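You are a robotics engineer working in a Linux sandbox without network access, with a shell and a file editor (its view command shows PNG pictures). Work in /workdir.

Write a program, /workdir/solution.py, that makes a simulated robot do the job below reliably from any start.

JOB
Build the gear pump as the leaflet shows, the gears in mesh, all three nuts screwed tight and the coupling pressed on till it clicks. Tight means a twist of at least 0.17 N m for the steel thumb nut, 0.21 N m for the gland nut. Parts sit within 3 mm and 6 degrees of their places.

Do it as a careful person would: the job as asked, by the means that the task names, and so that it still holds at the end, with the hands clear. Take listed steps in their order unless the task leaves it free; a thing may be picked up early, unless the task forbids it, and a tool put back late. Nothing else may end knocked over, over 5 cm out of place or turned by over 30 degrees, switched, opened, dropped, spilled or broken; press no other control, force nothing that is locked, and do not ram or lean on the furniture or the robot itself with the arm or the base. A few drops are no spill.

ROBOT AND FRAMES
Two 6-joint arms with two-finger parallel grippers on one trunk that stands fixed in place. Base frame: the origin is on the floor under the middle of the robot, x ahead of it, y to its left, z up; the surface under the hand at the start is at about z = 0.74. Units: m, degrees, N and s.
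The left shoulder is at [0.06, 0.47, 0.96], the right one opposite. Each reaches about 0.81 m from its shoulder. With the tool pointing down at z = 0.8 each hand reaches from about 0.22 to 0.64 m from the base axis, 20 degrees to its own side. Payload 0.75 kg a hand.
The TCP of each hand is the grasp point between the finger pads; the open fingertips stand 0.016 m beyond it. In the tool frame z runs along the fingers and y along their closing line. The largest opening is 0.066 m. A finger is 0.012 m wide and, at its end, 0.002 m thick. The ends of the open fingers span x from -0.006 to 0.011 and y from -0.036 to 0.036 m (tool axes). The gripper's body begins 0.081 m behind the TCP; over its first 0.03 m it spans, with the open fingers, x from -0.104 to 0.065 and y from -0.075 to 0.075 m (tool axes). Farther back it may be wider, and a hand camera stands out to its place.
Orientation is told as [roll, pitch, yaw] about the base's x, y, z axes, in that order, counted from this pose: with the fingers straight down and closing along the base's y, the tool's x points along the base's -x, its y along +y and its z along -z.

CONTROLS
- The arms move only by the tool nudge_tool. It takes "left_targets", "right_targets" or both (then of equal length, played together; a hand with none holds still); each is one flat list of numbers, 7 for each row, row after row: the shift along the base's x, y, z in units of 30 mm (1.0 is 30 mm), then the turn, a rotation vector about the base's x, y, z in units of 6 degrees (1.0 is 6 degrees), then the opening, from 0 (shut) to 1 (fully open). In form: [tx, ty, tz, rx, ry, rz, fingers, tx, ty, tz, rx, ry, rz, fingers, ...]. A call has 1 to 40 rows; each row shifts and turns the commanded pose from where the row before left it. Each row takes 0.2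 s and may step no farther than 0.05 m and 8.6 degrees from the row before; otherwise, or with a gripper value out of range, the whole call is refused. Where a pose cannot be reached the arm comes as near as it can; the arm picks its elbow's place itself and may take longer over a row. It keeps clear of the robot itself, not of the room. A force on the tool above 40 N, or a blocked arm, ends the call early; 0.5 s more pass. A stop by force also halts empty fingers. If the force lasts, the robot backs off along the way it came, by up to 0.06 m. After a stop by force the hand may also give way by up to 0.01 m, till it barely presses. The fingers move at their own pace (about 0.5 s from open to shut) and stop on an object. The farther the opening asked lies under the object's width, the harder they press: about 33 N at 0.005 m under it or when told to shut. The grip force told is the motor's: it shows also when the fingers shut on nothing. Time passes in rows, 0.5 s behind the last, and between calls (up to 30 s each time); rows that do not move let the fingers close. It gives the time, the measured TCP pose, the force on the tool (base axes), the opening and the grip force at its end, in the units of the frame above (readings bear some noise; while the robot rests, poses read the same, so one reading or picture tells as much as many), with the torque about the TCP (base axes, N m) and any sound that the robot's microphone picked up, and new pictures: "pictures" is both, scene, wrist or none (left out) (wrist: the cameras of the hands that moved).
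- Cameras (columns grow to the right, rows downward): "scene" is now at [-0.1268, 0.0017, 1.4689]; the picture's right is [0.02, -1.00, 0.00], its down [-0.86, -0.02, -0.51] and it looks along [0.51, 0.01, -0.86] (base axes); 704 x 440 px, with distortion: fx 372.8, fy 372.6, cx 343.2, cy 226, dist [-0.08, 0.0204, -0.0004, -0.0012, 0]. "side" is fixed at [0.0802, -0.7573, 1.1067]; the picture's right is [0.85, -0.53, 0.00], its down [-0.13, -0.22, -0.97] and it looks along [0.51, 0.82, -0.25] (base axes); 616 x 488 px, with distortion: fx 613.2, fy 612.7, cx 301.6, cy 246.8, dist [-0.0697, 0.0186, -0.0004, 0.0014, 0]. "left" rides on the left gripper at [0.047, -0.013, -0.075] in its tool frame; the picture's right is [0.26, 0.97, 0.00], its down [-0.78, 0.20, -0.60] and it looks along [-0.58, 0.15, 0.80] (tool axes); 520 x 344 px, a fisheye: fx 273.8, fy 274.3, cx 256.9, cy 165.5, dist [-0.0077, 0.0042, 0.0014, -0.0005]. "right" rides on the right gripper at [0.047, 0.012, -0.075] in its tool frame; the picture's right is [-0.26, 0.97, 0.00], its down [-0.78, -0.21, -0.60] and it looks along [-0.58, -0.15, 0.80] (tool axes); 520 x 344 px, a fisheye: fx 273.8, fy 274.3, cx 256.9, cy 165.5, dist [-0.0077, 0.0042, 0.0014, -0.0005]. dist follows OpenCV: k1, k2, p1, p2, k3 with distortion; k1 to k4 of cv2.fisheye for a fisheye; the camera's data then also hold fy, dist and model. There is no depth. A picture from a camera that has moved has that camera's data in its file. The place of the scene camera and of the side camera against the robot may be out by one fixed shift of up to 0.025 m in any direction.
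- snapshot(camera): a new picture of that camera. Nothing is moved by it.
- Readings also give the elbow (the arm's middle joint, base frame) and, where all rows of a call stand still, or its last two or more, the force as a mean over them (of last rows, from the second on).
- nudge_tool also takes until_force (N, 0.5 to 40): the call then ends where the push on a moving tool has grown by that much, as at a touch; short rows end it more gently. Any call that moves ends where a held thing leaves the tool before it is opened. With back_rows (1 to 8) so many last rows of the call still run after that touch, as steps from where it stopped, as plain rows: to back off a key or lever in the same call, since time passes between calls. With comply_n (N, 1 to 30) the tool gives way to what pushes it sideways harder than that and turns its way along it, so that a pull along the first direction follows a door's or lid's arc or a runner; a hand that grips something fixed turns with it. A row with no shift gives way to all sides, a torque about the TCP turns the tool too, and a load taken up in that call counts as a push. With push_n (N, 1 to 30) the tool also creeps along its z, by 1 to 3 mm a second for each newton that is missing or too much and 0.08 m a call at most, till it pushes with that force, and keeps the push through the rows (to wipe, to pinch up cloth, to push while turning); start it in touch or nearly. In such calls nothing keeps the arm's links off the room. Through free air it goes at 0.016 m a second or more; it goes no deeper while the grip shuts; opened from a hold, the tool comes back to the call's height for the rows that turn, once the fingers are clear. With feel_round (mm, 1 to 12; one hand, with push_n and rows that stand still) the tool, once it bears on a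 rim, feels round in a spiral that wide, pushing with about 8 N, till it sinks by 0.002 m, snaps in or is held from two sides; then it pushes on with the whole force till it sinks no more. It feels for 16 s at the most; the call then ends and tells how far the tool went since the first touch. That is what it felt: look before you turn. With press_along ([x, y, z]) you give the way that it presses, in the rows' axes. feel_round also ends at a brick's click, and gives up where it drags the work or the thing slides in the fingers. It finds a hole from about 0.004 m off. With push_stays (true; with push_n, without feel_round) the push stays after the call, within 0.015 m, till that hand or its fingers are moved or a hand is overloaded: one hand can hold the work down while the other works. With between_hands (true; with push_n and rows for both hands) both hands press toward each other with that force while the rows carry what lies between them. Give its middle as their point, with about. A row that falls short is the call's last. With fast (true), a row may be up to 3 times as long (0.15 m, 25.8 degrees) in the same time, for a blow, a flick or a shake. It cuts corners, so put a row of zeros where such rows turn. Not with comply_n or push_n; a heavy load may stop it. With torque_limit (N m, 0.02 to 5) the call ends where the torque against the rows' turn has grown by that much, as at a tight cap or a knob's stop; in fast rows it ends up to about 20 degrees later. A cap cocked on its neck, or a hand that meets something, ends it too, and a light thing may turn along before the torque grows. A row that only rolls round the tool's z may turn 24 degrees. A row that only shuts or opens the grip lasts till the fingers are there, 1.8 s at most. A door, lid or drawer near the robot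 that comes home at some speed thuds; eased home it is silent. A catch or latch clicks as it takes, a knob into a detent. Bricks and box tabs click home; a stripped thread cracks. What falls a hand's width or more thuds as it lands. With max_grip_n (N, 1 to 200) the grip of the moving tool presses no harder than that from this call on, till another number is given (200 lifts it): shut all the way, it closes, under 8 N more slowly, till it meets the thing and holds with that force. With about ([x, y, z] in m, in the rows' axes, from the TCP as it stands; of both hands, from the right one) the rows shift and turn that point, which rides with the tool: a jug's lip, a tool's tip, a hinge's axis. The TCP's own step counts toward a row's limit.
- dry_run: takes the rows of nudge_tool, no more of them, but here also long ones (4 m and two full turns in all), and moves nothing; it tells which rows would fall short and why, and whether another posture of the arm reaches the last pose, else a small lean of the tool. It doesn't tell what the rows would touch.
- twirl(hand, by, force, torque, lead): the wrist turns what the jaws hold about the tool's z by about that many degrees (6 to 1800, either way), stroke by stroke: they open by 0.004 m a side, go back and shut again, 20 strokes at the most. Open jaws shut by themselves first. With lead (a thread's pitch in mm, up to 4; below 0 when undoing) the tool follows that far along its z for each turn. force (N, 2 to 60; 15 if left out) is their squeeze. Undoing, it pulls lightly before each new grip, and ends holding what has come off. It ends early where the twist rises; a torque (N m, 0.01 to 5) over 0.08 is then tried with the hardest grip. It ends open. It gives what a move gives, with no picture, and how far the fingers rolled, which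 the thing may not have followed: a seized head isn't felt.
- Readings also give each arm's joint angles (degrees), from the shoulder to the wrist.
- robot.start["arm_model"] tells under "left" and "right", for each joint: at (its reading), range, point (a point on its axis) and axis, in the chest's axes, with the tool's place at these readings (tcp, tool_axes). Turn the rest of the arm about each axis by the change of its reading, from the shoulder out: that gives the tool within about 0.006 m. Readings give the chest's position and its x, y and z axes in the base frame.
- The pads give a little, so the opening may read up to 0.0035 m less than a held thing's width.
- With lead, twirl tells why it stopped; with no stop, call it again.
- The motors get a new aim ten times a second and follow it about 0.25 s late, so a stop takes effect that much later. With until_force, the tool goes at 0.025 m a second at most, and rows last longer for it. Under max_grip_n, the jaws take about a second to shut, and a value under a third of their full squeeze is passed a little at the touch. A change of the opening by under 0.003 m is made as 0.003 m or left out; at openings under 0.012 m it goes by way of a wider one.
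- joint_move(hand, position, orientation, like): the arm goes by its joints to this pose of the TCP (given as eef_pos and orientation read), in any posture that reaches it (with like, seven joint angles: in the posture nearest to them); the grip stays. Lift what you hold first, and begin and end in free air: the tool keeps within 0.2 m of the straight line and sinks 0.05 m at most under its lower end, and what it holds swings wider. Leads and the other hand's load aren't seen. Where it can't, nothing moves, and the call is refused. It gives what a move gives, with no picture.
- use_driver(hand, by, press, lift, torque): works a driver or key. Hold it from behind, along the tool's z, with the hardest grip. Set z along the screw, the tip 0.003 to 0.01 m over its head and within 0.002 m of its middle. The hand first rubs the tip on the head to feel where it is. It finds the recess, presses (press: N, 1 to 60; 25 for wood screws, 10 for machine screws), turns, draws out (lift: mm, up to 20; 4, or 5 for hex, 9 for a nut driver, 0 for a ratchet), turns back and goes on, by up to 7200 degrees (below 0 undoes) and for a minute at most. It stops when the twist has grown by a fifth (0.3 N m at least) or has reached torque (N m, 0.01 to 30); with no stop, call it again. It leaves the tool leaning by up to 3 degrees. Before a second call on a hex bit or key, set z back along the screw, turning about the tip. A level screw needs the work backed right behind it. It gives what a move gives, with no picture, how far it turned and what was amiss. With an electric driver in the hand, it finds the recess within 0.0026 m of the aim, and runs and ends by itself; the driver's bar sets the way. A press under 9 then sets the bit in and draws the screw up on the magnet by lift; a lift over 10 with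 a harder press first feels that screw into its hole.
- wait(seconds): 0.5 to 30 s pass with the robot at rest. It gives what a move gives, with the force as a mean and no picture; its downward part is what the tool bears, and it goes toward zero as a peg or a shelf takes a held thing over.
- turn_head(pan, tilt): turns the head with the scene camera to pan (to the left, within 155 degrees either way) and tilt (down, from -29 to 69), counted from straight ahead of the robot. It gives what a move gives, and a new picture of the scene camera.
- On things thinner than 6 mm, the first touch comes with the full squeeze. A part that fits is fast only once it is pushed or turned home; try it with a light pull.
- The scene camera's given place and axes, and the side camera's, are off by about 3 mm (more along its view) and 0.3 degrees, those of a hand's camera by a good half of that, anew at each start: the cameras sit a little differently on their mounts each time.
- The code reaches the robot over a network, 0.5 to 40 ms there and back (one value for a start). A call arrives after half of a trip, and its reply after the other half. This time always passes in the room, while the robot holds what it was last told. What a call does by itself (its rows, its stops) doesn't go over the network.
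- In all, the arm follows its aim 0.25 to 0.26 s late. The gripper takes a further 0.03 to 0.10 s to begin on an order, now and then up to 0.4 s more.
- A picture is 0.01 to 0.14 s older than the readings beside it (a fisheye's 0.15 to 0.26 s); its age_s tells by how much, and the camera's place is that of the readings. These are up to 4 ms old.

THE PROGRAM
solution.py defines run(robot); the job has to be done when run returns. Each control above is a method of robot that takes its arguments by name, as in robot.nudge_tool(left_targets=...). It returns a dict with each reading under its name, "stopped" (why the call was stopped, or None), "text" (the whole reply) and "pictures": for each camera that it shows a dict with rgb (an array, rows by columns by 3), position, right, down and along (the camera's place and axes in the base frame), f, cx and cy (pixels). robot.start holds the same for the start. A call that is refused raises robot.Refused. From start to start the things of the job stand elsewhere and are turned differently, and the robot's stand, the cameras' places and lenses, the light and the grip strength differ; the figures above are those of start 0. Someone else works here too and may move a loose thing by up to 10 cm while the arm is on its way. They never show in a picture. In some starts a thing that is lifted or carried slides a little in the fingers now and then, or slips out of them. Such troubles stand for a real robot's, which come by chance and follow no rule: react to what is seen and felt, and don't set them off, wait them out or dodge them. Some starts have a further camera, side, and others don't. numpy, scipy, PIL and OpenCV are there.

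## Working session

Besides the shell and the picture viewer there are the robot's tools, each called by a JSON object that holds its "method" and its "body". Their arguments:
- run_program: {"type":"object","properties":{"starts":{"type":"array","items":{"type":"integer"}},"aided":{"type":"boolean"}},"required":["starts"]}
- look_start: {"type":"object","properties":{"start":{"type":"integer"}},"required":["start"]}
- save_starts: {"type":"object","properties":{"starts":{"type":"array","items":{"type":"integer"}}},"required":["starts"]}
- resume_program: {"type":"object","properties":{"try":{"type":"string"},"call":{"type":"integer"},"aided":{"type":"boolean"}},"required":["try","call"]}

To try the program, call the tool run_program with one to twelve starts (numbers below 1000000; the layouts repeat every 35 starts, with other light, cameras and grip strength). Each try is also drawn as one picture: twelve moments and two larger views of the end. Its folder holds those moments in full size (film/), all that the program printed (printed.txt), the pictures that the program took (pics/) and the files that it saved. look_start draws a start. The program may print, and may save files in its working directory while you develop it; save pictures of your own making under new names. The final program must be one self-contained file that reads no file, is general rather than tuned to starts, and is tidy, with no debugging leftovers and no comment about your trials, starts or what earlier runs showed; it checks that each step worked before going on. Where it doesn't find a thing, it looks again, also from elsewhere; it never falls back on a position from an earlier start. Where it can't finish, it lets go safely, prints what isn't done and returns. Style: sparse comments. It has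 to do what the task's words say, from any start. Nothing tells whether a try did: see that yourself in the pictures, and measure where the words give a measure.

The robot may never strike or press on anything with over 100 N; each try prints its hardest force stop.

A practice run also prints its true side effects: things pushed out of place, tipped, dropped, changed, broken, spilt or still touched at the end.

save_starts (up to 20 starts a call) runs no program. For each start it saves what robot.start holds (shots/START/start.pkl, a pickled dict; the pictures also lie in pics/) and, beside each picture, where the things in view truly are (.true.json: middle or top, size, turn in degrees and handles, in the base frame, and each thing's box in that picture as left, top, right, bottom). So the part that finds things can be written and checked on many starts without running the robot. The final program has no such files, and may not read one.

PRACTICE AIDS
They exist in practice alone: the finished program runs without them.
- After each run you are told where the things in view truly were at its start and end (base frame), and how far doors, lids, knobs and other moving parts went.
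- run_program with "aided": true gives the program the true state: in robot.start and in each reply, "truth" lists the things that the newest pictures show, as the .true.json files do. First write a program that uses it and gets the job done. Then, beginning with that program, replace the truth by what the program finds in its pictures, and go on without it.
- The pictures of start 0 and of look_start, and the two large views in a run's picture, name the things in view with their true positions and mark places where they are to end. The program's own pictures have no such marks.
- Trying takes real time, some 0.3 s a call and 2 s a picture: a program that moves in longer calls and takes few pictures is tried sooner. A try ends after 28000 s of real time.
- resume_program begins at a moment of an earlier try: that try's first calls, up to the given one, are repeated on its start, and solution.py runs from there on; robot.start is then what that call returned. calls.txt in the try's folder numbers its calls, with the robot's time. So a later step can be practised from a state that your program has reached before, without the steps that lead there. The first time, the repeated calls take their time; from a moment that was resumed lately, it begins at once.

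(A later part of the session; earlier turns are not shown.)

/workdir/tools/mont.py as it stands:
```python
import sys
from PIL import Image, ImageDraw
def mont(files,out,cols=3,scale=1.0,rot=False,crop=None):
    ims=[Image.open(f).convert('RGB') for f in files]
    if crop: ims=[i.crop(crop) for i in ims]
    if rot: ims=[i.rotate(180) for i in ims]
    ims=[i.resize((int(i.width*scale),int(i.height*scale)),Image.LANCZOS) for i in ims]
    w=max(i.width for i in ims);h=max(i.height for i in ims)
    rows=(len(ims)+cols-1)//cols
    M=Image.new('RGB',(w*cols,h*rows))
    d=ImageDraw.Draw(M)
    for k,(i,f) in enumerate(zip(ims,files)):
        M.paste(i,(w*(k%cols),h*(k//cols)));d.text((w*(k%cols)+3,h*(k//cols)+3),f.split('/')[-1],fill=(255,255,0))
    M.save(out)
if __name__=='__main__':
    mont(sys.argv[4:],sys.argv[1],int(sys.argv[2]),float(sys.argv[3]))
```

View /workdir/pics/m.png

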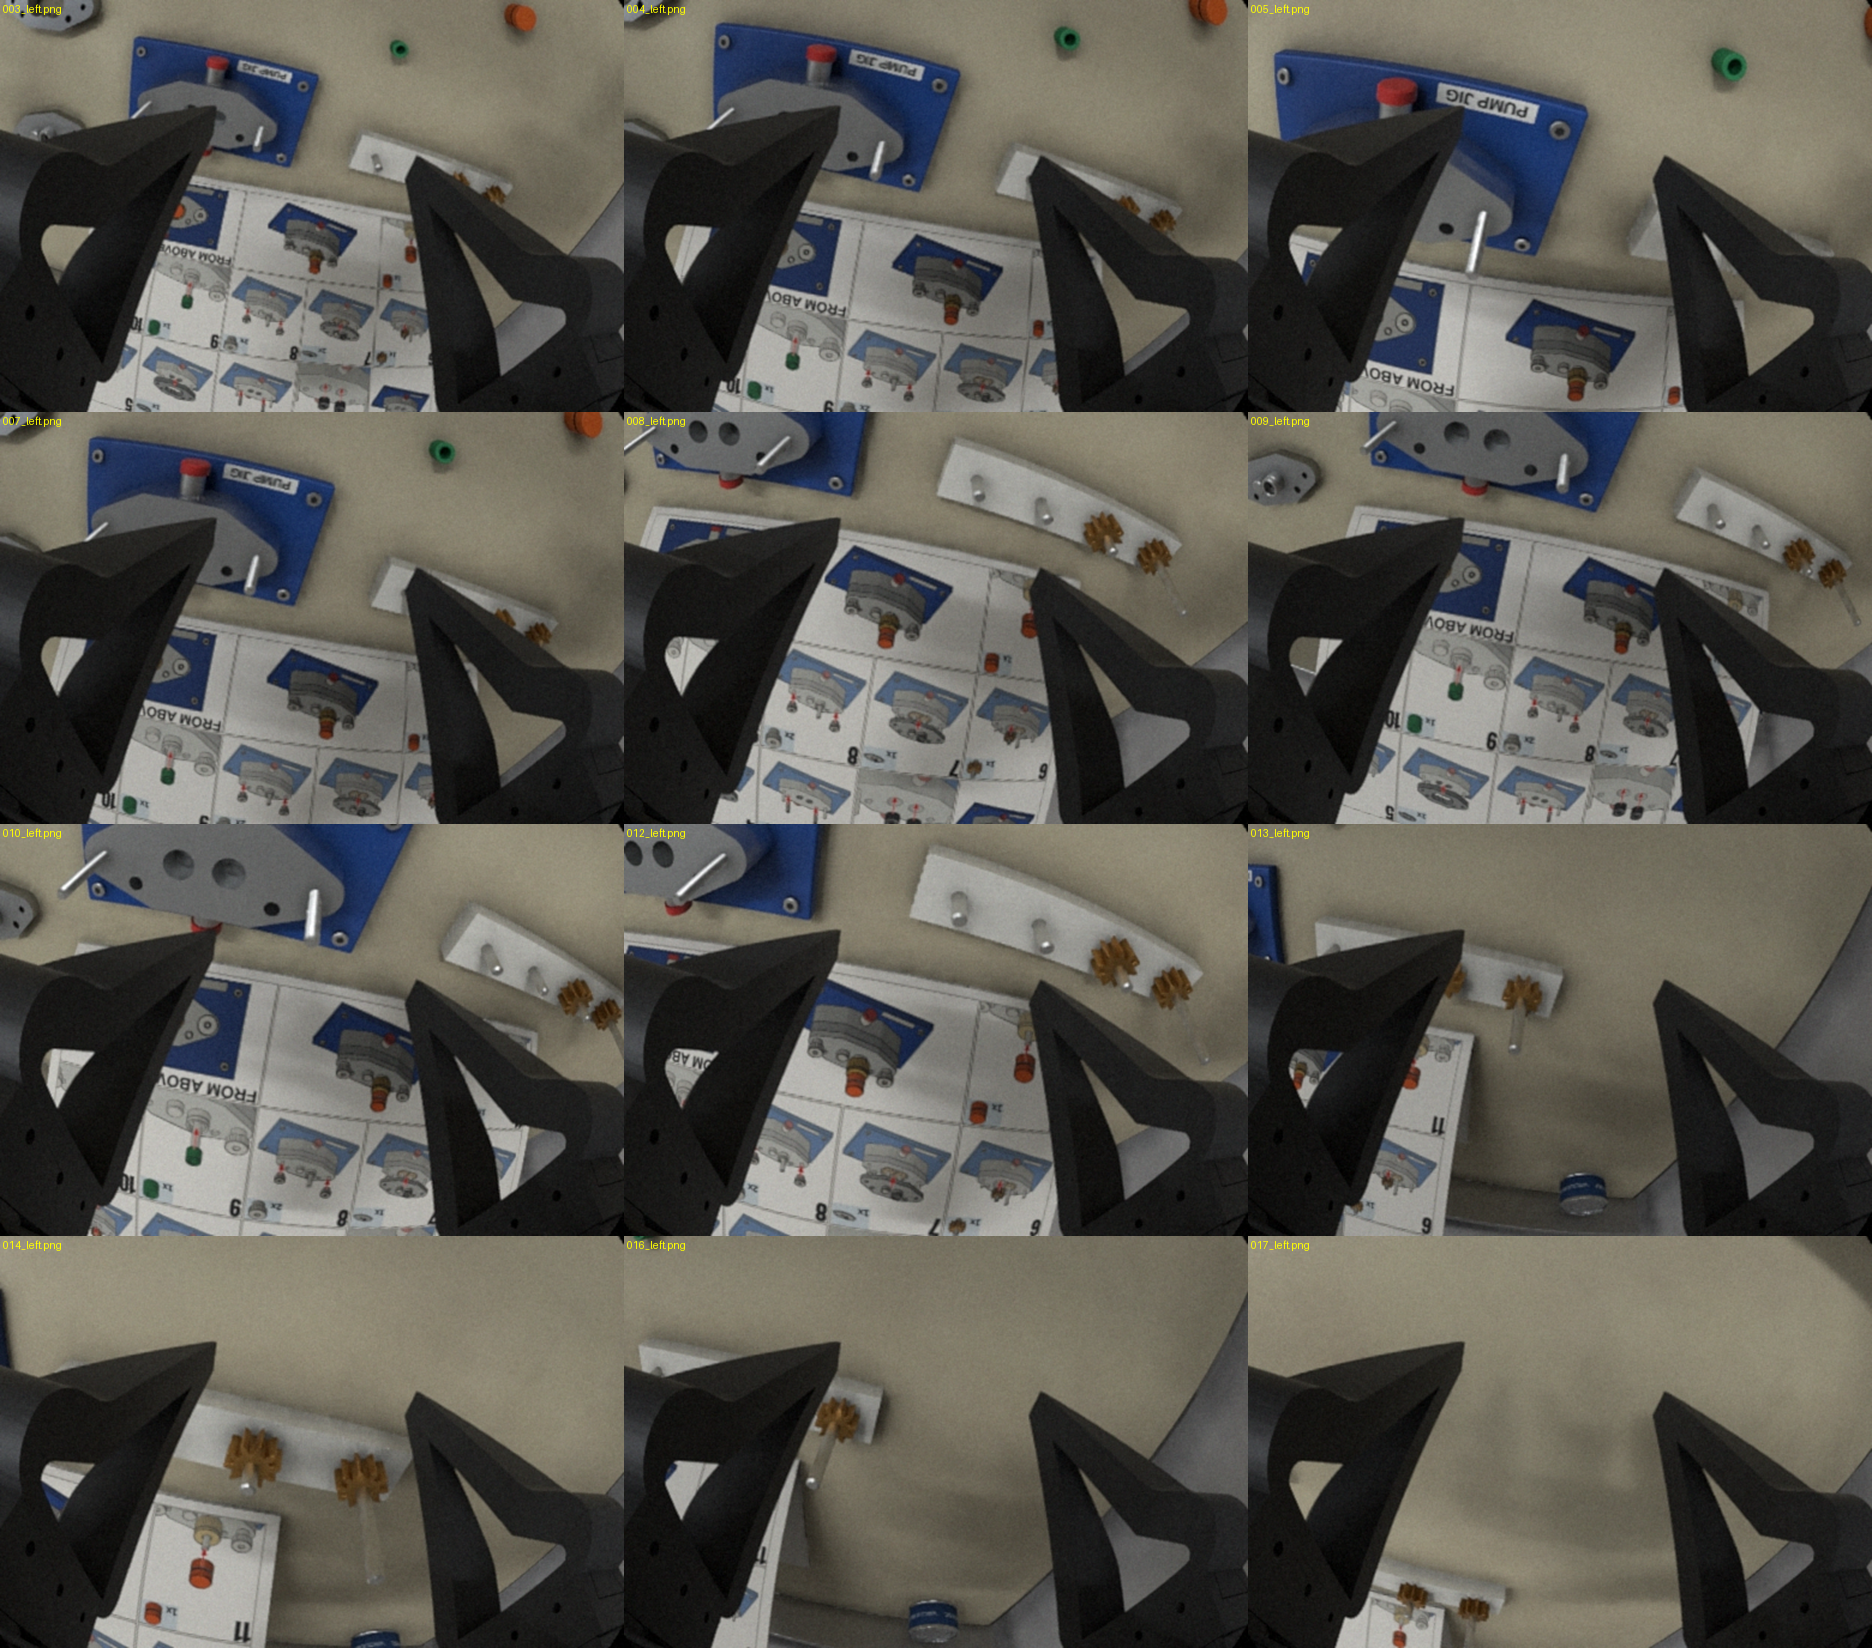

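View /workdir/runs/003_start4/pics/000_scene.png

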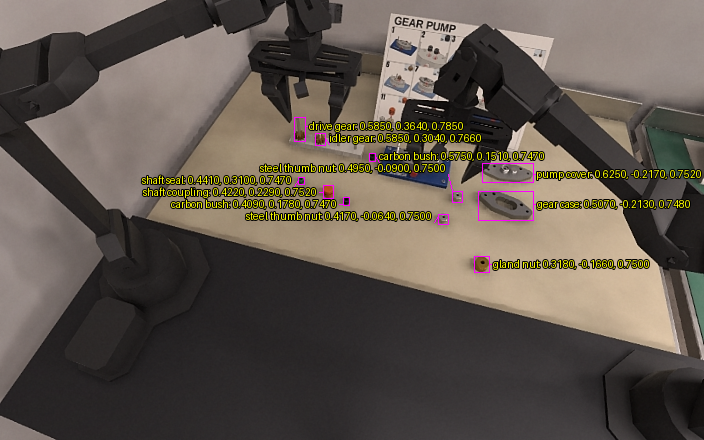

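```bash
cd /workdir; cat > tools/cam.py <<'EOF'
import numpy as np, cv2, json
from PIL import Image
def loadpic(path):
    p=json.load(open(path.replace('.png','.json')));p['rgb']=np.array(Image.open(path).convert('RGB'));return p
def Rc(p): 
    R=np.array([p['right'],p['down'],p['along']],float).T
    u,_,v=np.linalg.svd(R);return u@v
def projc(p,X):
    X=np.asarray(X,float);d=p['dist']
    if p['model']=='fisheye':
        r=np.hypot(X[...,0],X[...,1])+1e-12;th=np.arctan2(r,X[...,2]);t2=th*th
        s=th*(1+t2*(d[0]+t2*(d[1]+t2*(d[2]+t2*d[3]))))/r
        x=X[...,0]*s;y=X[...,1]*s
    else:
        a=X[...,0]/X[...,2];b=X[...,1]/X[...,2];r2=a*a+b*b;k=1+r2*(d[0]+r2*(d[1]+r2*d[4]))
        x=a*k+2*d[2]*a*b+d[3]*(r2+2*a*a);y=b*k+d[2]*(r2+2*b*b)+2*d[3]*a*b
    return np.stack([p['f']*x+p['cx'],p['fy']*y+p['cy']],-1)
def proj(p,P): return projc(p,(np.asarray(P,float)-np.array(p['position']))@Rc(p))
def rayc(p,uv):
    uv=np.asarray(uv,float);x=(uv[...,0]-p['cx'])/p['f'];y=(uv[...,1]-p['cy'])/p['fy'];d=p['dist']
    if p['model']=='fisheye':
        td=np.hypot(x,y)+1e-12;th=td.copy()
        for _ in range(6):
            t2=th*th;th=td/(1+t2*(d[0]+t2*(d[1]+t2*(d[2]+t2*d[3]))))
        s=np.sin(th)/td;return np.stack([x*s,y*s,np.cos(th)],-1)
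    a,b=x.copy(),y.copy()
    for _ in range(10):
        r2=a*a+b*b;k=1+r2*(d[0]+r2*(d[1]+r2*d[4]))
        a,b=(x-2*d[2]*a*b-d[3]*(r2+2*a*a))/k,(y-d[2]*(r2+2*b*b)-2*d[3]*a*b)/k
    v=np.stack([a,b,np.ones_like(a)],-1);return v/np.linalg.norm(v,axis=-1,keepdims=True)
def ray(p,uv): return rayc(p,uv)@Rc(p).T
def onz(p,uv,z):
    r=ray(p,uv);o=np.array(p['position']);return o+r*((z-o[2])/r[...,2])[...,None]
def ortho(p,z,x0,x1,y0,y1,res):
    xs=np.arange(x1,x0,-res);ys=np.arange(y1,y0,-res)
    P=np.stack(np.broadcast_arrays(xs[:,None],ys[None,:],z),-1)
    uv=proj(p,P).astype(np.float32)
    return cv2.remap(p['rgb'],uv[...,0],uv[...,1],cv2.INTER_CUBIC)
EOF
python3 - <<'EOF'
import sys;sys.path.insert(0,'/workdir/tools')
from cam import *
ims=[]
for f in ['runs/004_start0/pics/002_scene.png','runs/004_start0/pics/000_side.png','runs/004_start0/pics/010_left.png','runs/004_start0/pics/030_right.png']:
    p=loadpic(f)
    im=ortho(p,0.745,0.45,0.75,-0.1,0.4,0.0005).copy()
    for x in np.arange(.45,.75,.05): cv2.line(im,(0,int((.75-x)/.0005)),(1000,int((.75-x)/.0005)),(255,255,0),1);cv2.putText(im,f'{x:.2f}',(0,int((.75-x)/.0005)),0,.5,(255,255,0))
    for y in np.arange(-.1,.4,.05): cv2.line(im,(int((.4-y)/.0005),0),(int((.4-y)/.0005),600),(255,255,0),1);cv2.putText(im,f'{y:.2f}',(int((.4-y)/.0005),15),0,.5,(255,255,0))
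    ims.append(im)
Image.fromarray(np.vstack([np.hstack(ims[:2]),np.hstack(ims[2:])])).save('pics/m.png')
EOF
```

```text
(no output)
```

View /workdir/pics/m.png

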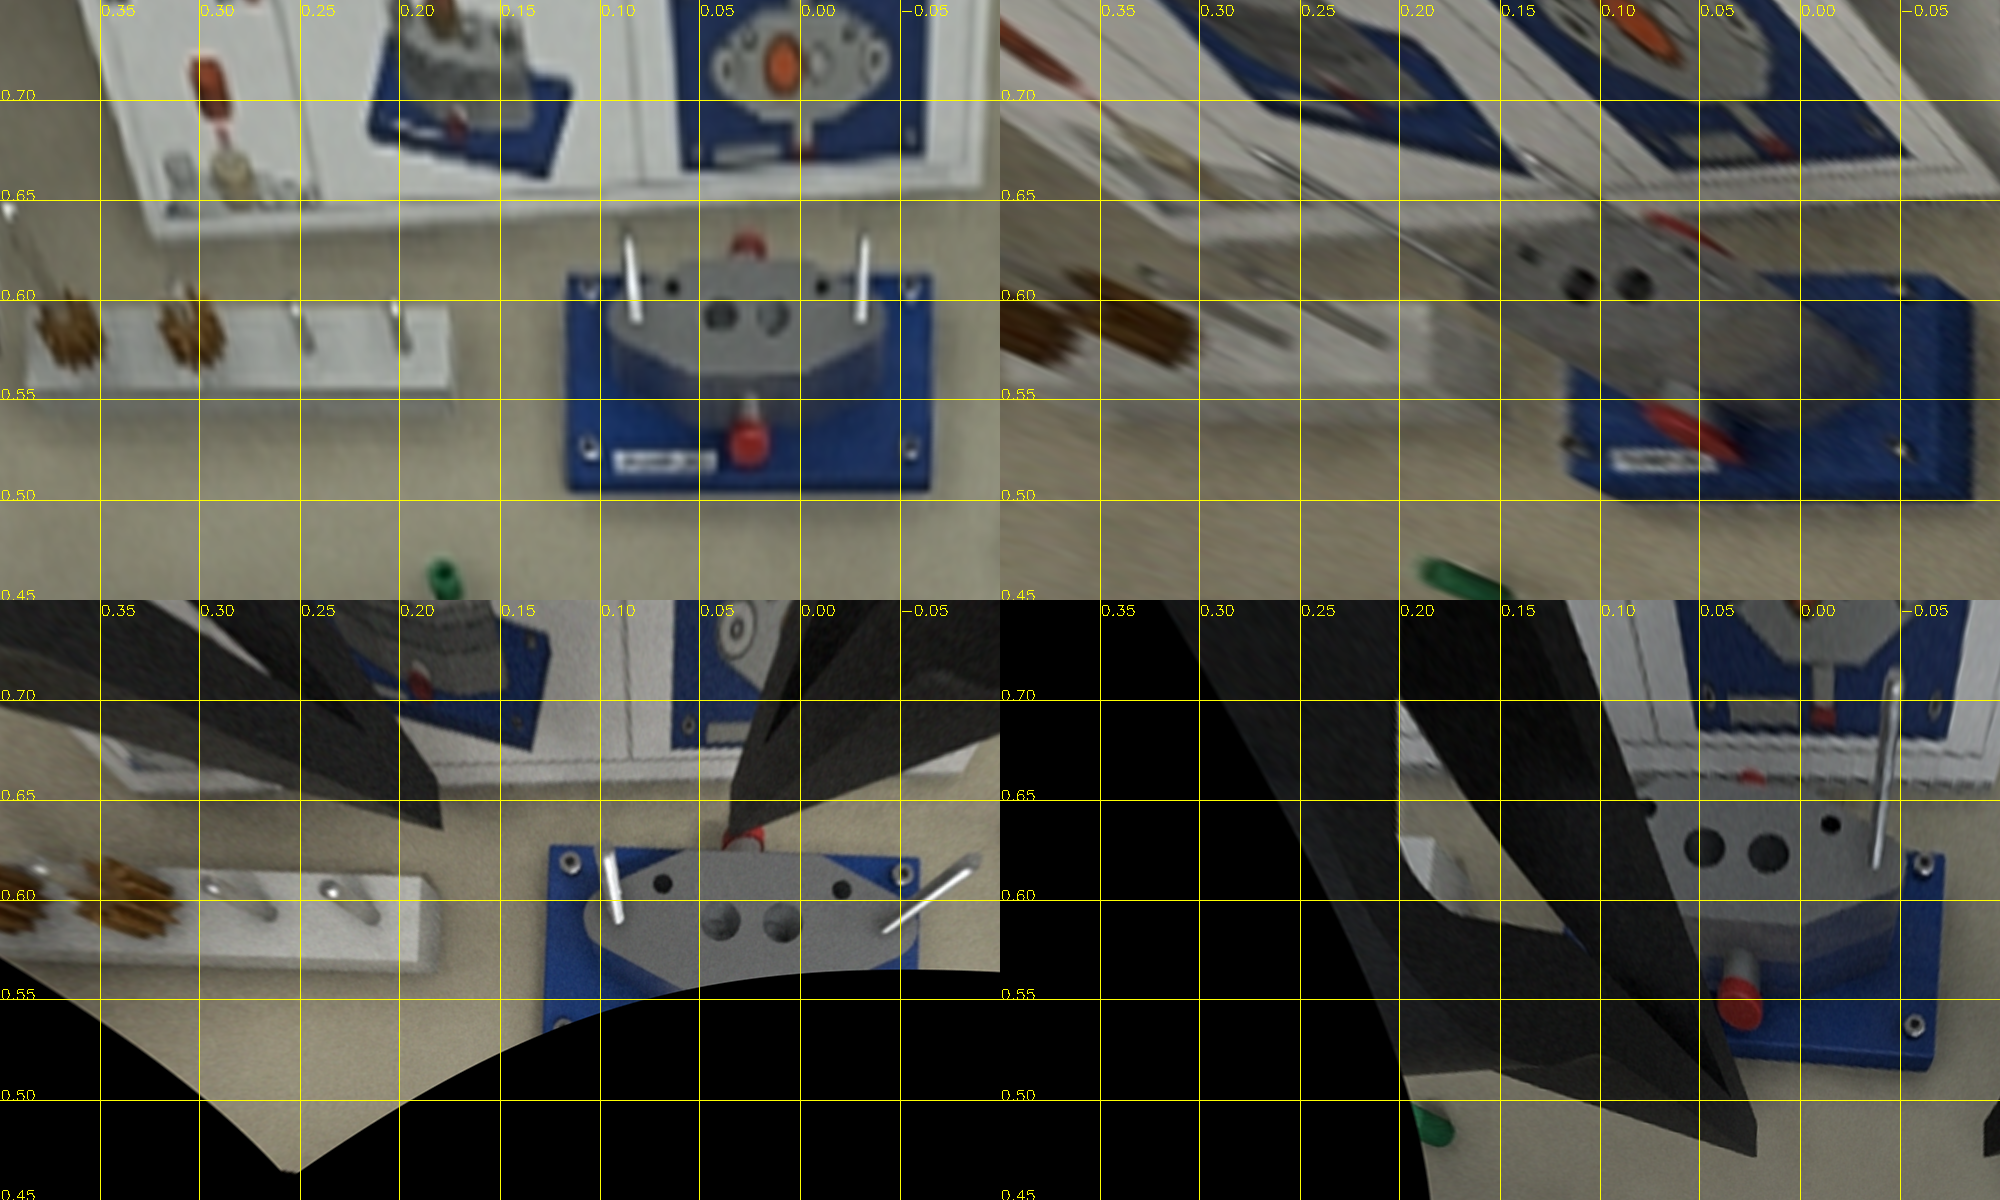

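```bash
cd /workdir
cat > tools/kin.py <<'EOF'
import numpy as np
from scipy.spatial.transform import Rotation as Rot
DOWN=np.diag([-1.,1,-1])
def Rof(o): return Rot.from_euler('xyz',o,degrees=True).as_matrix()@DOWN
def expm(w): return Rot.from_rotvec(w).as_matrix()
def logm(R): return Rot.from_matrix(R).as_rotvec()
def T(R,p):
    M=np.eye(4);M[:3,:3]=R;M[:3,3]=p;return M
class Kin:
    def __init__(s,start,h):
        m=start['arm_model'][h];i=[0,1,3,4,5,6];c=np.array(start['chest position'])
        s.q0=np.radians(np.array(m['at'])[i]);s.pt=np.array(m['point'])[i]+c
        a=np.array(m['axis'])[i];s.ax=a/np.linalg.norm(a,axis=1)[:,None]
        u,_,v=np.linalg.svd(np.array(m['tool_axes']).T);s.T0=T(u@v,np.array(m['tcp'])+c)
    def fk(s,q,jac=False):
        M=np.eye(4);A=[];P=[]
        for k in range(6):
            A.append(M[:3,:3]@s.ax[k]);P.append(M[:3,:3]@s.pt[k]+M[:3,3])
            R=expm(s.ax[k]*(q[k]-s.q0[k]));M=M@T(R,s.pt[k]-R@s.pt[k])
        M=M@s.T0
        if not jac:return M
        A=np.array(A);return M,np.vstack([np.cross(A,M[:3,3]-np.array(P)).T,A.T])
    def ik(s,G,q):
        q=np.array(q,float)
        for _ in range(30):
            M,J=s.fk(q,True);e=np.r_[G[:3,3]-M[:3,3],logm(G[:3,:3]@M[:3,:3].T)]
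            if np.abs(e).max()<1e-7:break
            d=np.linalg.solve(J.T@J+1e-7*np.eye(6),J.T@e);q+=d*min(1,.3/np.abs(d).max())
        return q
def qread(r,h): return np.radians(np.array(r[h+'_joint angles'])[[0,1,3,4,5,6]])
def Tread(r,h): return T(Rof(r[h+'_orientation']),r[h+'_eef_pos'])
EOF
python3 - <<'EOF'
import sys,pickle;sys.path.insert(0,'/workdir/tools')
from kin import *
from cam import *
np.set_printoptions(precision=3,suppress=True,linewidth=200)
s=pickle.load(open('shots/0/start.pkl','rb'))
log=pickle.load(open('runs/004_start0/log.pkl','rb'))
for h in['left','right']:
    K=Kin(s,h)
    print(h,K.fk(np.zeros(6)))
    for r in log:
        if h in r['pictures']:
            M=K.fk(qread(r,h));G=Tread(r,h);p=r['pictures'][h]
            C=np.linalg.inv(G)@T(Rc(p),p['position'])
            print((G[:3,3]-M[:3,3])*1e3,np.degrees(logm(G[:3,:3]@M[:3,:3].T)),np.degrees(K.ik(G,qread(r,h))-qread(r,h)),C[:3,3]*1e3,np.degrees(logm(C[:3,:3])))
EOF
```

```text
left [[ 1.     0.001 -0.001  0.119]
 [-0.001  1.     0.     0.47 ]
 [ 0.001 -0.     1.     1.76 ]
 [ 0.     0.     0.     1.   ]]
[-0.367 -0.134 -0.601] [-0.017  0.064 -0.046] [ 0.015 -0.642  1.399  0.057 -0.72  -0.013] [ 47.607 -12.586 -75.736] [-31.106 -24.028  72.478]
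[-0.079 -0.227  0.418] [-0.057 -0.057 -0.048] [ 0.019 -0.222  0.361  0.009 -0.22  -0.027] [ 47.69  -12.543 -75.317] [-31.035 -23.976  72.43 ]
[-0.383 -0.101 -0.758] [-0.003  0.003  0.037] [ 0.029 -0.097  0.337  0.007 -0.24   0.065] [ 47.629 -12.681 -75.907] [-31.033 -23.988  72.472]
[-0.041  0.124 -0.575] [0.097 0.024 0.066] [ 0.013  0.122 -0.13  -0.06   0.088  0.069] [ 47.793 -12.376 -75.715] [-31.05  -24.015  72.486]
[-0.167  0.198 -0.484] [0.057 0.102 0.046] [-0.008  0.062 -0.036  0.008  0.095  0.023] [ 47.91  -12.553 -76.111] [-31.087 -24.046  72.454]
[ 0.023 -0.439  0.425] [-0.103 -0.115 -0.036] [ 0.028 -0.579  1.098  0.005 -0.665  0.106] [ 47.676 -12.57  -75.868] [-31.049 -23.944  72.422]
[ 0.468  0.414 -0.133] [-0.011 -0.022  0.041] [-0.055  0.041 -0.054 -0.003 -0.013 -0.012] [ 47.728 -12.56  -75.63 ] [-31.07  -23.997  72.429]
[-0.129 -0.245 -0.262] [-0.009  0.037 -0.095] [ 0.013  0.031 -0.013  0.048 -0.005 -0.099] [ 47.497 -12.921 -75.915] [-31.127 -23.988  72.409]
[ 0.159 -0.425 -0.583] [-0.003 -0.027 -0.047] [ 0.049  0.07   0.005 -0.004 -0.102  0.004] [ 47.741 -12.517 -75.885] [-31.074 -23.992  72.443]
[0.243 0.192 0.004] [-0.004 -0.048  0.104] [-0.026  0.001 -0.003 -0.012 -0.045  0.084] [ 47.898 -12.315 -75.707] [-31.062 -24.008  72.478]
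[0.363 0.18  0.155] [ 0.021 -0.064 -0.037] [-0.016  0.006 -0.045 -0.034 -0.022 -0.037] [ 47.832 -12.5   -75.877] [-31.062 -24.052  72.387]
[-0.167  0.11  -0.192] [ 0.009  0.045 -0.004] [-0.014  0.03   0.015  0.011  0.001 -0.027] [ 47.649 -12.532 -75.527] [-31.048 -23.984  72.418]
[ 0.327  0.119 -0.06 ] [-0.025 -0.009  0.017] [-0.047  0.029 -0.037  0.024 -0.012 -0.047] [ 47.789 -12.398 -75.495] [-31.101 -23.986  72.407]
[-0.194  0.325 -0.619] [ 0.05   0.101 -0.076] [-0.031  0.08   0.014  0.051  0.013 -0.142] [ 47.956 -12.635 -75.722] [-31.087 -24.007  72.392]
[-0.313  0.179 -0.339] [-0.065  0.095  0.054] [-0.091 -0.01   0.075  0.094  0.003 -0.056] [ 47.64  -12.617 -75.787] [-31.134 -23.995  72.453]
right [[ 1.    -0.001 -0.001  0.119]
 [ 0.001  1.    -0.    -0.47 ]
 [ 0.001  0.     1.     1.76 ]
 [ 0.     0.     0.     1.   ]]
[ 0.106  0.077 -0.16 ] [ 0.007 -0.039 -0.022] [ 0.01   0.006  0.024 -0.013 -0.067  0.034] [ 47.684  12.716 -76.518] [-25.562 -33.371 100.755]
[-0.086 -0.322 -0.587] [-0.115  0.012 -0.029] [ 0.01   0.052  0.024 -0.097 -0.002  0.08 ] [ 47.627  12.668 -76.606] [-25.58  -33.309 100.789]
[ 0.003 -0.299 -0.681] [ 0.036  0.114 -0.007] [-0.054  0.338 -0.55   0.085  0.297 -0.037] [ 47.703  12.638 -76.703] [-25.595 -33.453 100.789]
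[-0.149 -0.067 -0.751] [-0.08   0.037 -0.042] [ 0.026  0.124 -0.012 -0.047 -0.031  0.103] [ 47.668  12.6   -76.834] [-25.615 -33.324 100.826]
[-0.037  0.09  -0.588] [0.004 0.056 0.04 ] [-0.01   0.087 -0.032  0.057 -0.025 -0.08 ] [ 47.458  12.502 -76.564] [-25.594 -33.461 100.812]
[ 0.132 -0.448 -0.669] [-0.082  0.072 -0.061] [-0.041  0.056  0.025  0.002  0.028  0.019] [ 47.499  12.701 -76.584] [-25.619 -33.434 100.767]
[-0.099  0.504  0.033] [ 0.05  -0.118 -0.061] [ 0.059 -0.178  0.349 -0.057 -0.287  0.109] [ 47.52   12.485 -76.807] [-25.587 -33.371 100.764]
[ 0.449 -0.224 -0.31 ] [-0.075  0.016 -0.062] [-0.034  0.193 -0.321 -0.038  0.195  0.031] [ 47.767  12.4   -76.483] [-25.643 -33.394 100.777]
```

```bash
cd /workdir; cat > tools/explib.py <<'EOF'
import pickle
LOG=[]
def pose(p,heading=0,lean=0):
    return T(Rot.from_euler('yz',[-lean,heading],degrees=True).as_matrix()@DOWN,p)
class Arm:
    def __init__(s,robot,h):
        s.r=robot;s.h=h;s.C=Tread(robot.start,h);s.g=1.;s.K=Kin(robot.start,h);s.sh=s.K.pt[1];s.last=robot.start
    def reach(s,G): return np.linalg.norm(G[:3,3]-.2*G[:3,2]-s.sh)
    def aim(s,p,dh=0,lean=0,r=.59):
        d=np.array(p)-s.sh;h=np.degrees(np.arctan2(d[1],d[0]))+dh
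        while s.reach(pose(p,h,lean))>r and lean<70: lean+=1
        return pose(p,h,lean)
    def go(s,G,g=None,still=2,step=.03,tag=None,**k):
        if g is not None:s.g=g
        d=G[:3,3]-s.C[:3,3];w=np.degrees(logm(G[:3,:3]@s.C[:3,:3].T))
        n=int(max(1,np.ceil(np.linalg.norm(d)/step),np.ceil(np.linalg.norm(w)/8)))
        rows=(list(d/n/.03)+list(w/n/6)+[s.g])*n+[0,0,0,0,0,0,s.g]*still
        r=s.r.nudge_tool(**{s.h+'_targets':[float(x) for x in rows]},**k)
        s.C=G.copy();s.last=r
        LOG.append(dict(h=s.h,C=s.C.copy(),g=s.g,r=r,tag=tag))
        if r['stopped']:print('STOP',r['stopped'])
        return r
def save(robot):
    pickle.dump(dict(start=robot.start,log=LOG),open('log.pkl','wb'))
EOF
cat > exp1.py <<'EOF'
def run(robot):
    L=Arm(robot,'left');R=Arm(robot,'right')
    R.go(pose([.35,-.3,1.0]))
    J=np.array([.57,.03,.78])
    G=L.aim(J+[0,0,.1],lean=30)
    L.go(G,tag='a')
    for ax in range(3):
        for sg in (1,-1,-1,1):
            for i in range(8):
                G=L.C.copy();G[ax,3]+=sg*.0015;L.go(G,still=1,tag='fr%d'%ax)
    for off,dh,lean in [([0,0,.1],0,30),([0,0,.07],0,45),([.02,0,.07],20,45),([.02,0,.07],45,50),([.02,0,.07],-25,45),([.02,.04,.07],0,20),([.0,.04,.12],40,20),([.04,.04,.14],0,20),([-.06,0.04,.07],0,0),([-.06,0.06,.07],40,0),([-.06,.1,.15],0,0),([-.03,.1,.07],-40,20)]:
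        L.go(L.aim(J+off,dh,lean),pictures='wrist',tag='jig')
    L.go(L.aim([.5,.25,.9],0,20))
    for p,dh,lean in [([.585,.23,.81],0,20),([.585,.27,.81],-20,20),([.585,.30,.815],0,0),([.585,.364,.85],0,10),([.55,.35,.82],0,30)]:
        L.go(L.aim(p,dh,lean),pictures='wrist',tag='rack')
    L.go(L.aim([.5,.25,.9],0,20))
    for p in ([.473,.183],[.389,.285],[.416,.087]):
        for z,lean in ((.80,0),(.77,25)):
            L.go(L.aim([p[0],p[1],z],0,lean),pictures='wrist',tag='part')
        L.go(L.aim([p[0],p[1],.82],0,0))
    L.go(pose([.42,.42,.82]))
    for g in (1,.75,.5,.25,0):
        L.go(L.C,g=g,still=5,pictures='wrist',tag='fing')
    L.go(pose([.35,.3,1.]),g=1)
    for p in ([.494,-.177],[.658,-.192],[.362,-.218],[.388,-.088]):
        for z,lean,dh in ((.83,0,0),(.785,25,0),(.79,25,-35)):
            R.go(R.aim([p[0],p[1],z],dh,lean),pictures='wrist',tag='part')
        R.go(R.aim([p[0],p[1],.84],0,0))
    R.go(R.aim([.45,-.1,.9],0,20))
    for off,dh,lean in [([0,0,.1],0,30),([0,0,.07],0,45),([.02,0,.07],20,45),([.02,0,.07],-25,45),([.0,-.06,.07],0,20),([-.06,-0.06,.07],0,0),([-.03,-.1,.12],-30,0)]:
        R.go(R.aim(J+off,dh,lean),pictures='wrist',tag='jig')
    R.go(pose([.42,-.36,.85]))
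    for g in (1,.75,.5,.25,0):
        R.go(R.C,g=g,still=5,pictures='wrist',tag='fing')
    save(robot)
EOF
cat tools/kin.py tools/explib.py exp1.py > solution.py
```

```text
(no output)
```

{"method": "run_program", "body": {"starts": [0], "aided": true}}

```text
start 0: the program ran to its end; ended at 218 s after 163 calls; force stops 0; side effects: none; picture: runs/005_start0/film.png
truly, at the start (base frame, m): dowel pin middle [0.585, 0.25, 0.76], turned -90.0 degrees; dowel pin middle [0.585, 0.202, 0.76], turned -90.0 degrees; carbon bush middle [0.416, 0.087, 0.747], turned -119.0 degrees; carbon bush middle [0.363, 0.126, 0.747], turned -54.0 degrees; gear case middle [0.494, -0.177, 0.748], turned -93.0 degrees; drive gear middle [0.585, 0.364, 0.785], turned -79.0 degrees; idler gear middle [0.585, 0.304, 0.766], turned -79.0 degrees; pump cover middle [0.658, -0.192, 0.752], turned -77.0 degrees; shaft seal middle [0.473, 0.183, 0.747], turned -88.0 degrees; steel thumb nut middle [0.388, -0.088, 0.75], turned -84.0 degrees; steel thumb nut middle [0.313, -0.071, 0.75], turned -68.0 degrees; gland nut middle [0.362, -0.218, 0.75], turned -69.0 degrees; shaft coupling middle [0.389, 0.285, 0.752], turned -64.0 degrees
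truly, at the end (base frame, m): dowel pin middle [0.585, 0.25, 0.76], turned -90.0 degrees; dowel pin middle [0.585, 0.202, 0.76], turned -90.0 degrees; carbon bush middle [0.416, 0.087, 0.747], turned -119.0 degrees; carbon bush middle [0.363, 0.126, 0.747], turned -54.0 degrees; gear case middle [0.494, -0.177, 0.748], turned -93.0 degrees; drive gear middle [0.585, 0.364, 0.785], turned -84.0 degrees; idler gear middle [0.585, 0.304, 0.766], turned -79.0 degrees; pump cover middle [0.658, -0.192, 0.752], turned -77.0 degrees; shaft seal middle [0.473, 0.183, 0.747], turned -88.0 degrees; steel thumb nut middle [0.388, -0.088, 0.75], turned -84.0 degrees; steel thumb nut middle [0.313, -0.071, 0.75], turned -68.0 degrees; gland nut middle [0.362, -0.218, 0.75], turned -69.0 degrees; shaft coupling middle [0.389, 0.285, 0.752], turned -64.0 degrees
```

```bash
cd /workdir; ls runs; ls runs/005*/pics/*.png | xargs -n1 basename | tr '\n' ' '
```

```text
003_start4
004_start0
005_start0
000_left.png 000_right.png 000_scene.png 000_side.png 116_left.png 117_left.png 118_left.png 119_left.png 121_left.png 122_left.png 123_left.png 125_left.png 126_left.png 127_left.png 129_left.png 130_left.png 133_left.png 134_left.png 135_left.png 136_left.png 138_left.png 140_left.png 141_left.png 144_left.png 145_left.png 148_left.png 149_left.png 153_left.png 154_left.png 155_left.png 156_left.png 157_left.png 160_right.png 161_right.png 162_right.png 165_right.png 166_right.png 167_right.png 170_right.png 171_right.png 172_right.png 174_right.png 176_right.png 177_right.png 180_right.png 181_right.png 183_right.png 184_right.png 185_right.png 186_right.png 187_right.png 190_right.png 191_right.png 192_right.png 193_right.png 194_right.png 
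```

```bash
cd /workdir; python3 - <<'EOF'
import sys,pickle;sys.path.insert(0,'/workdir/tools')
from kin import *
np.set_printoptions(precision=2,suppress=True,linewidth=200)
D=pickle.load(open('runs/005_start0/log.pkl','rb'))
K=Kin(D['start'],'left')
import cv2
rows=[]
for e in D['log']:
    if e['tag'] and e['tag'].startswith('fr'):
        r=e['r'];q=K.ik(Tread(r,'left'),qread(r,'left'));qc=K.ik(e['C'],q)
        M,J=K.fk(q,True);w=np.r_[r['left_wrist_force'],r['left_moment']]
        rows.append(np.r_[np.degrees(qc),np.degrees(q),J.T@w,e['C'][:3,3]*1e3,M[:3,3]*1e3])
A=np.array(rows)
try:
    import matplotlib; print('mpl')
except Exception as e: print(e)
im=np.full((1200,1500,3),255,np.uint8)
def plot(k,c,ys,cols):
    lo=min(y.min() for y in ys);hi=max(y.max() for y in ys)+1e-9
    for y,col in zip(ys,cols):
        P=np.stack([c*500+10+np.arange(len(y))*480/len(y),k*200+190-(y-lo)/(hi-lo)*180],1).astype(np.int32)
        cv2.polylines(im,[P],False,col,1)
    cv2.putText(im,f'{lo:.2f}..{hi:.2f}',(c*500+10,k*200+15),0,.5,(0,0,0))
for k in range(6):
    plot(k,0,[A[:,k],A[:,6+k]],[(0,0,255),(255,0,0)])
    plot(k,1,[A[:,k]-A[:,6+k]],[(0,0,255)])
    if k<3: plot(k,2,[A[:,18+k],A[:,21+k]],[(0,0,255),(255,0,0)])
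    print(k,np.polyfit(np.radians(A[:,k]-A[:,6+k]),A[:,12+k],1))
for k in range(3): plot(3+k,2,[A[:,12+k]],[(0,0,0)])
cv2.imwrite('pics/l.png',im)
EOF
python3 tools/mont.py pics/m.png 3 1.2 runs/005_start0/pics/1{16,17,18,19,21,22,23,25,26,27,29,30}_left.png
```

```text
No module named 'matplotlib'
0 [-65.86   0.26]
1 [26.02  0.84]
2 [-239.57   -5.59]
3 [-10.17  -0.12]
4 [173.22  -2.66]
5 [ 8.31 -0.1 ]
```

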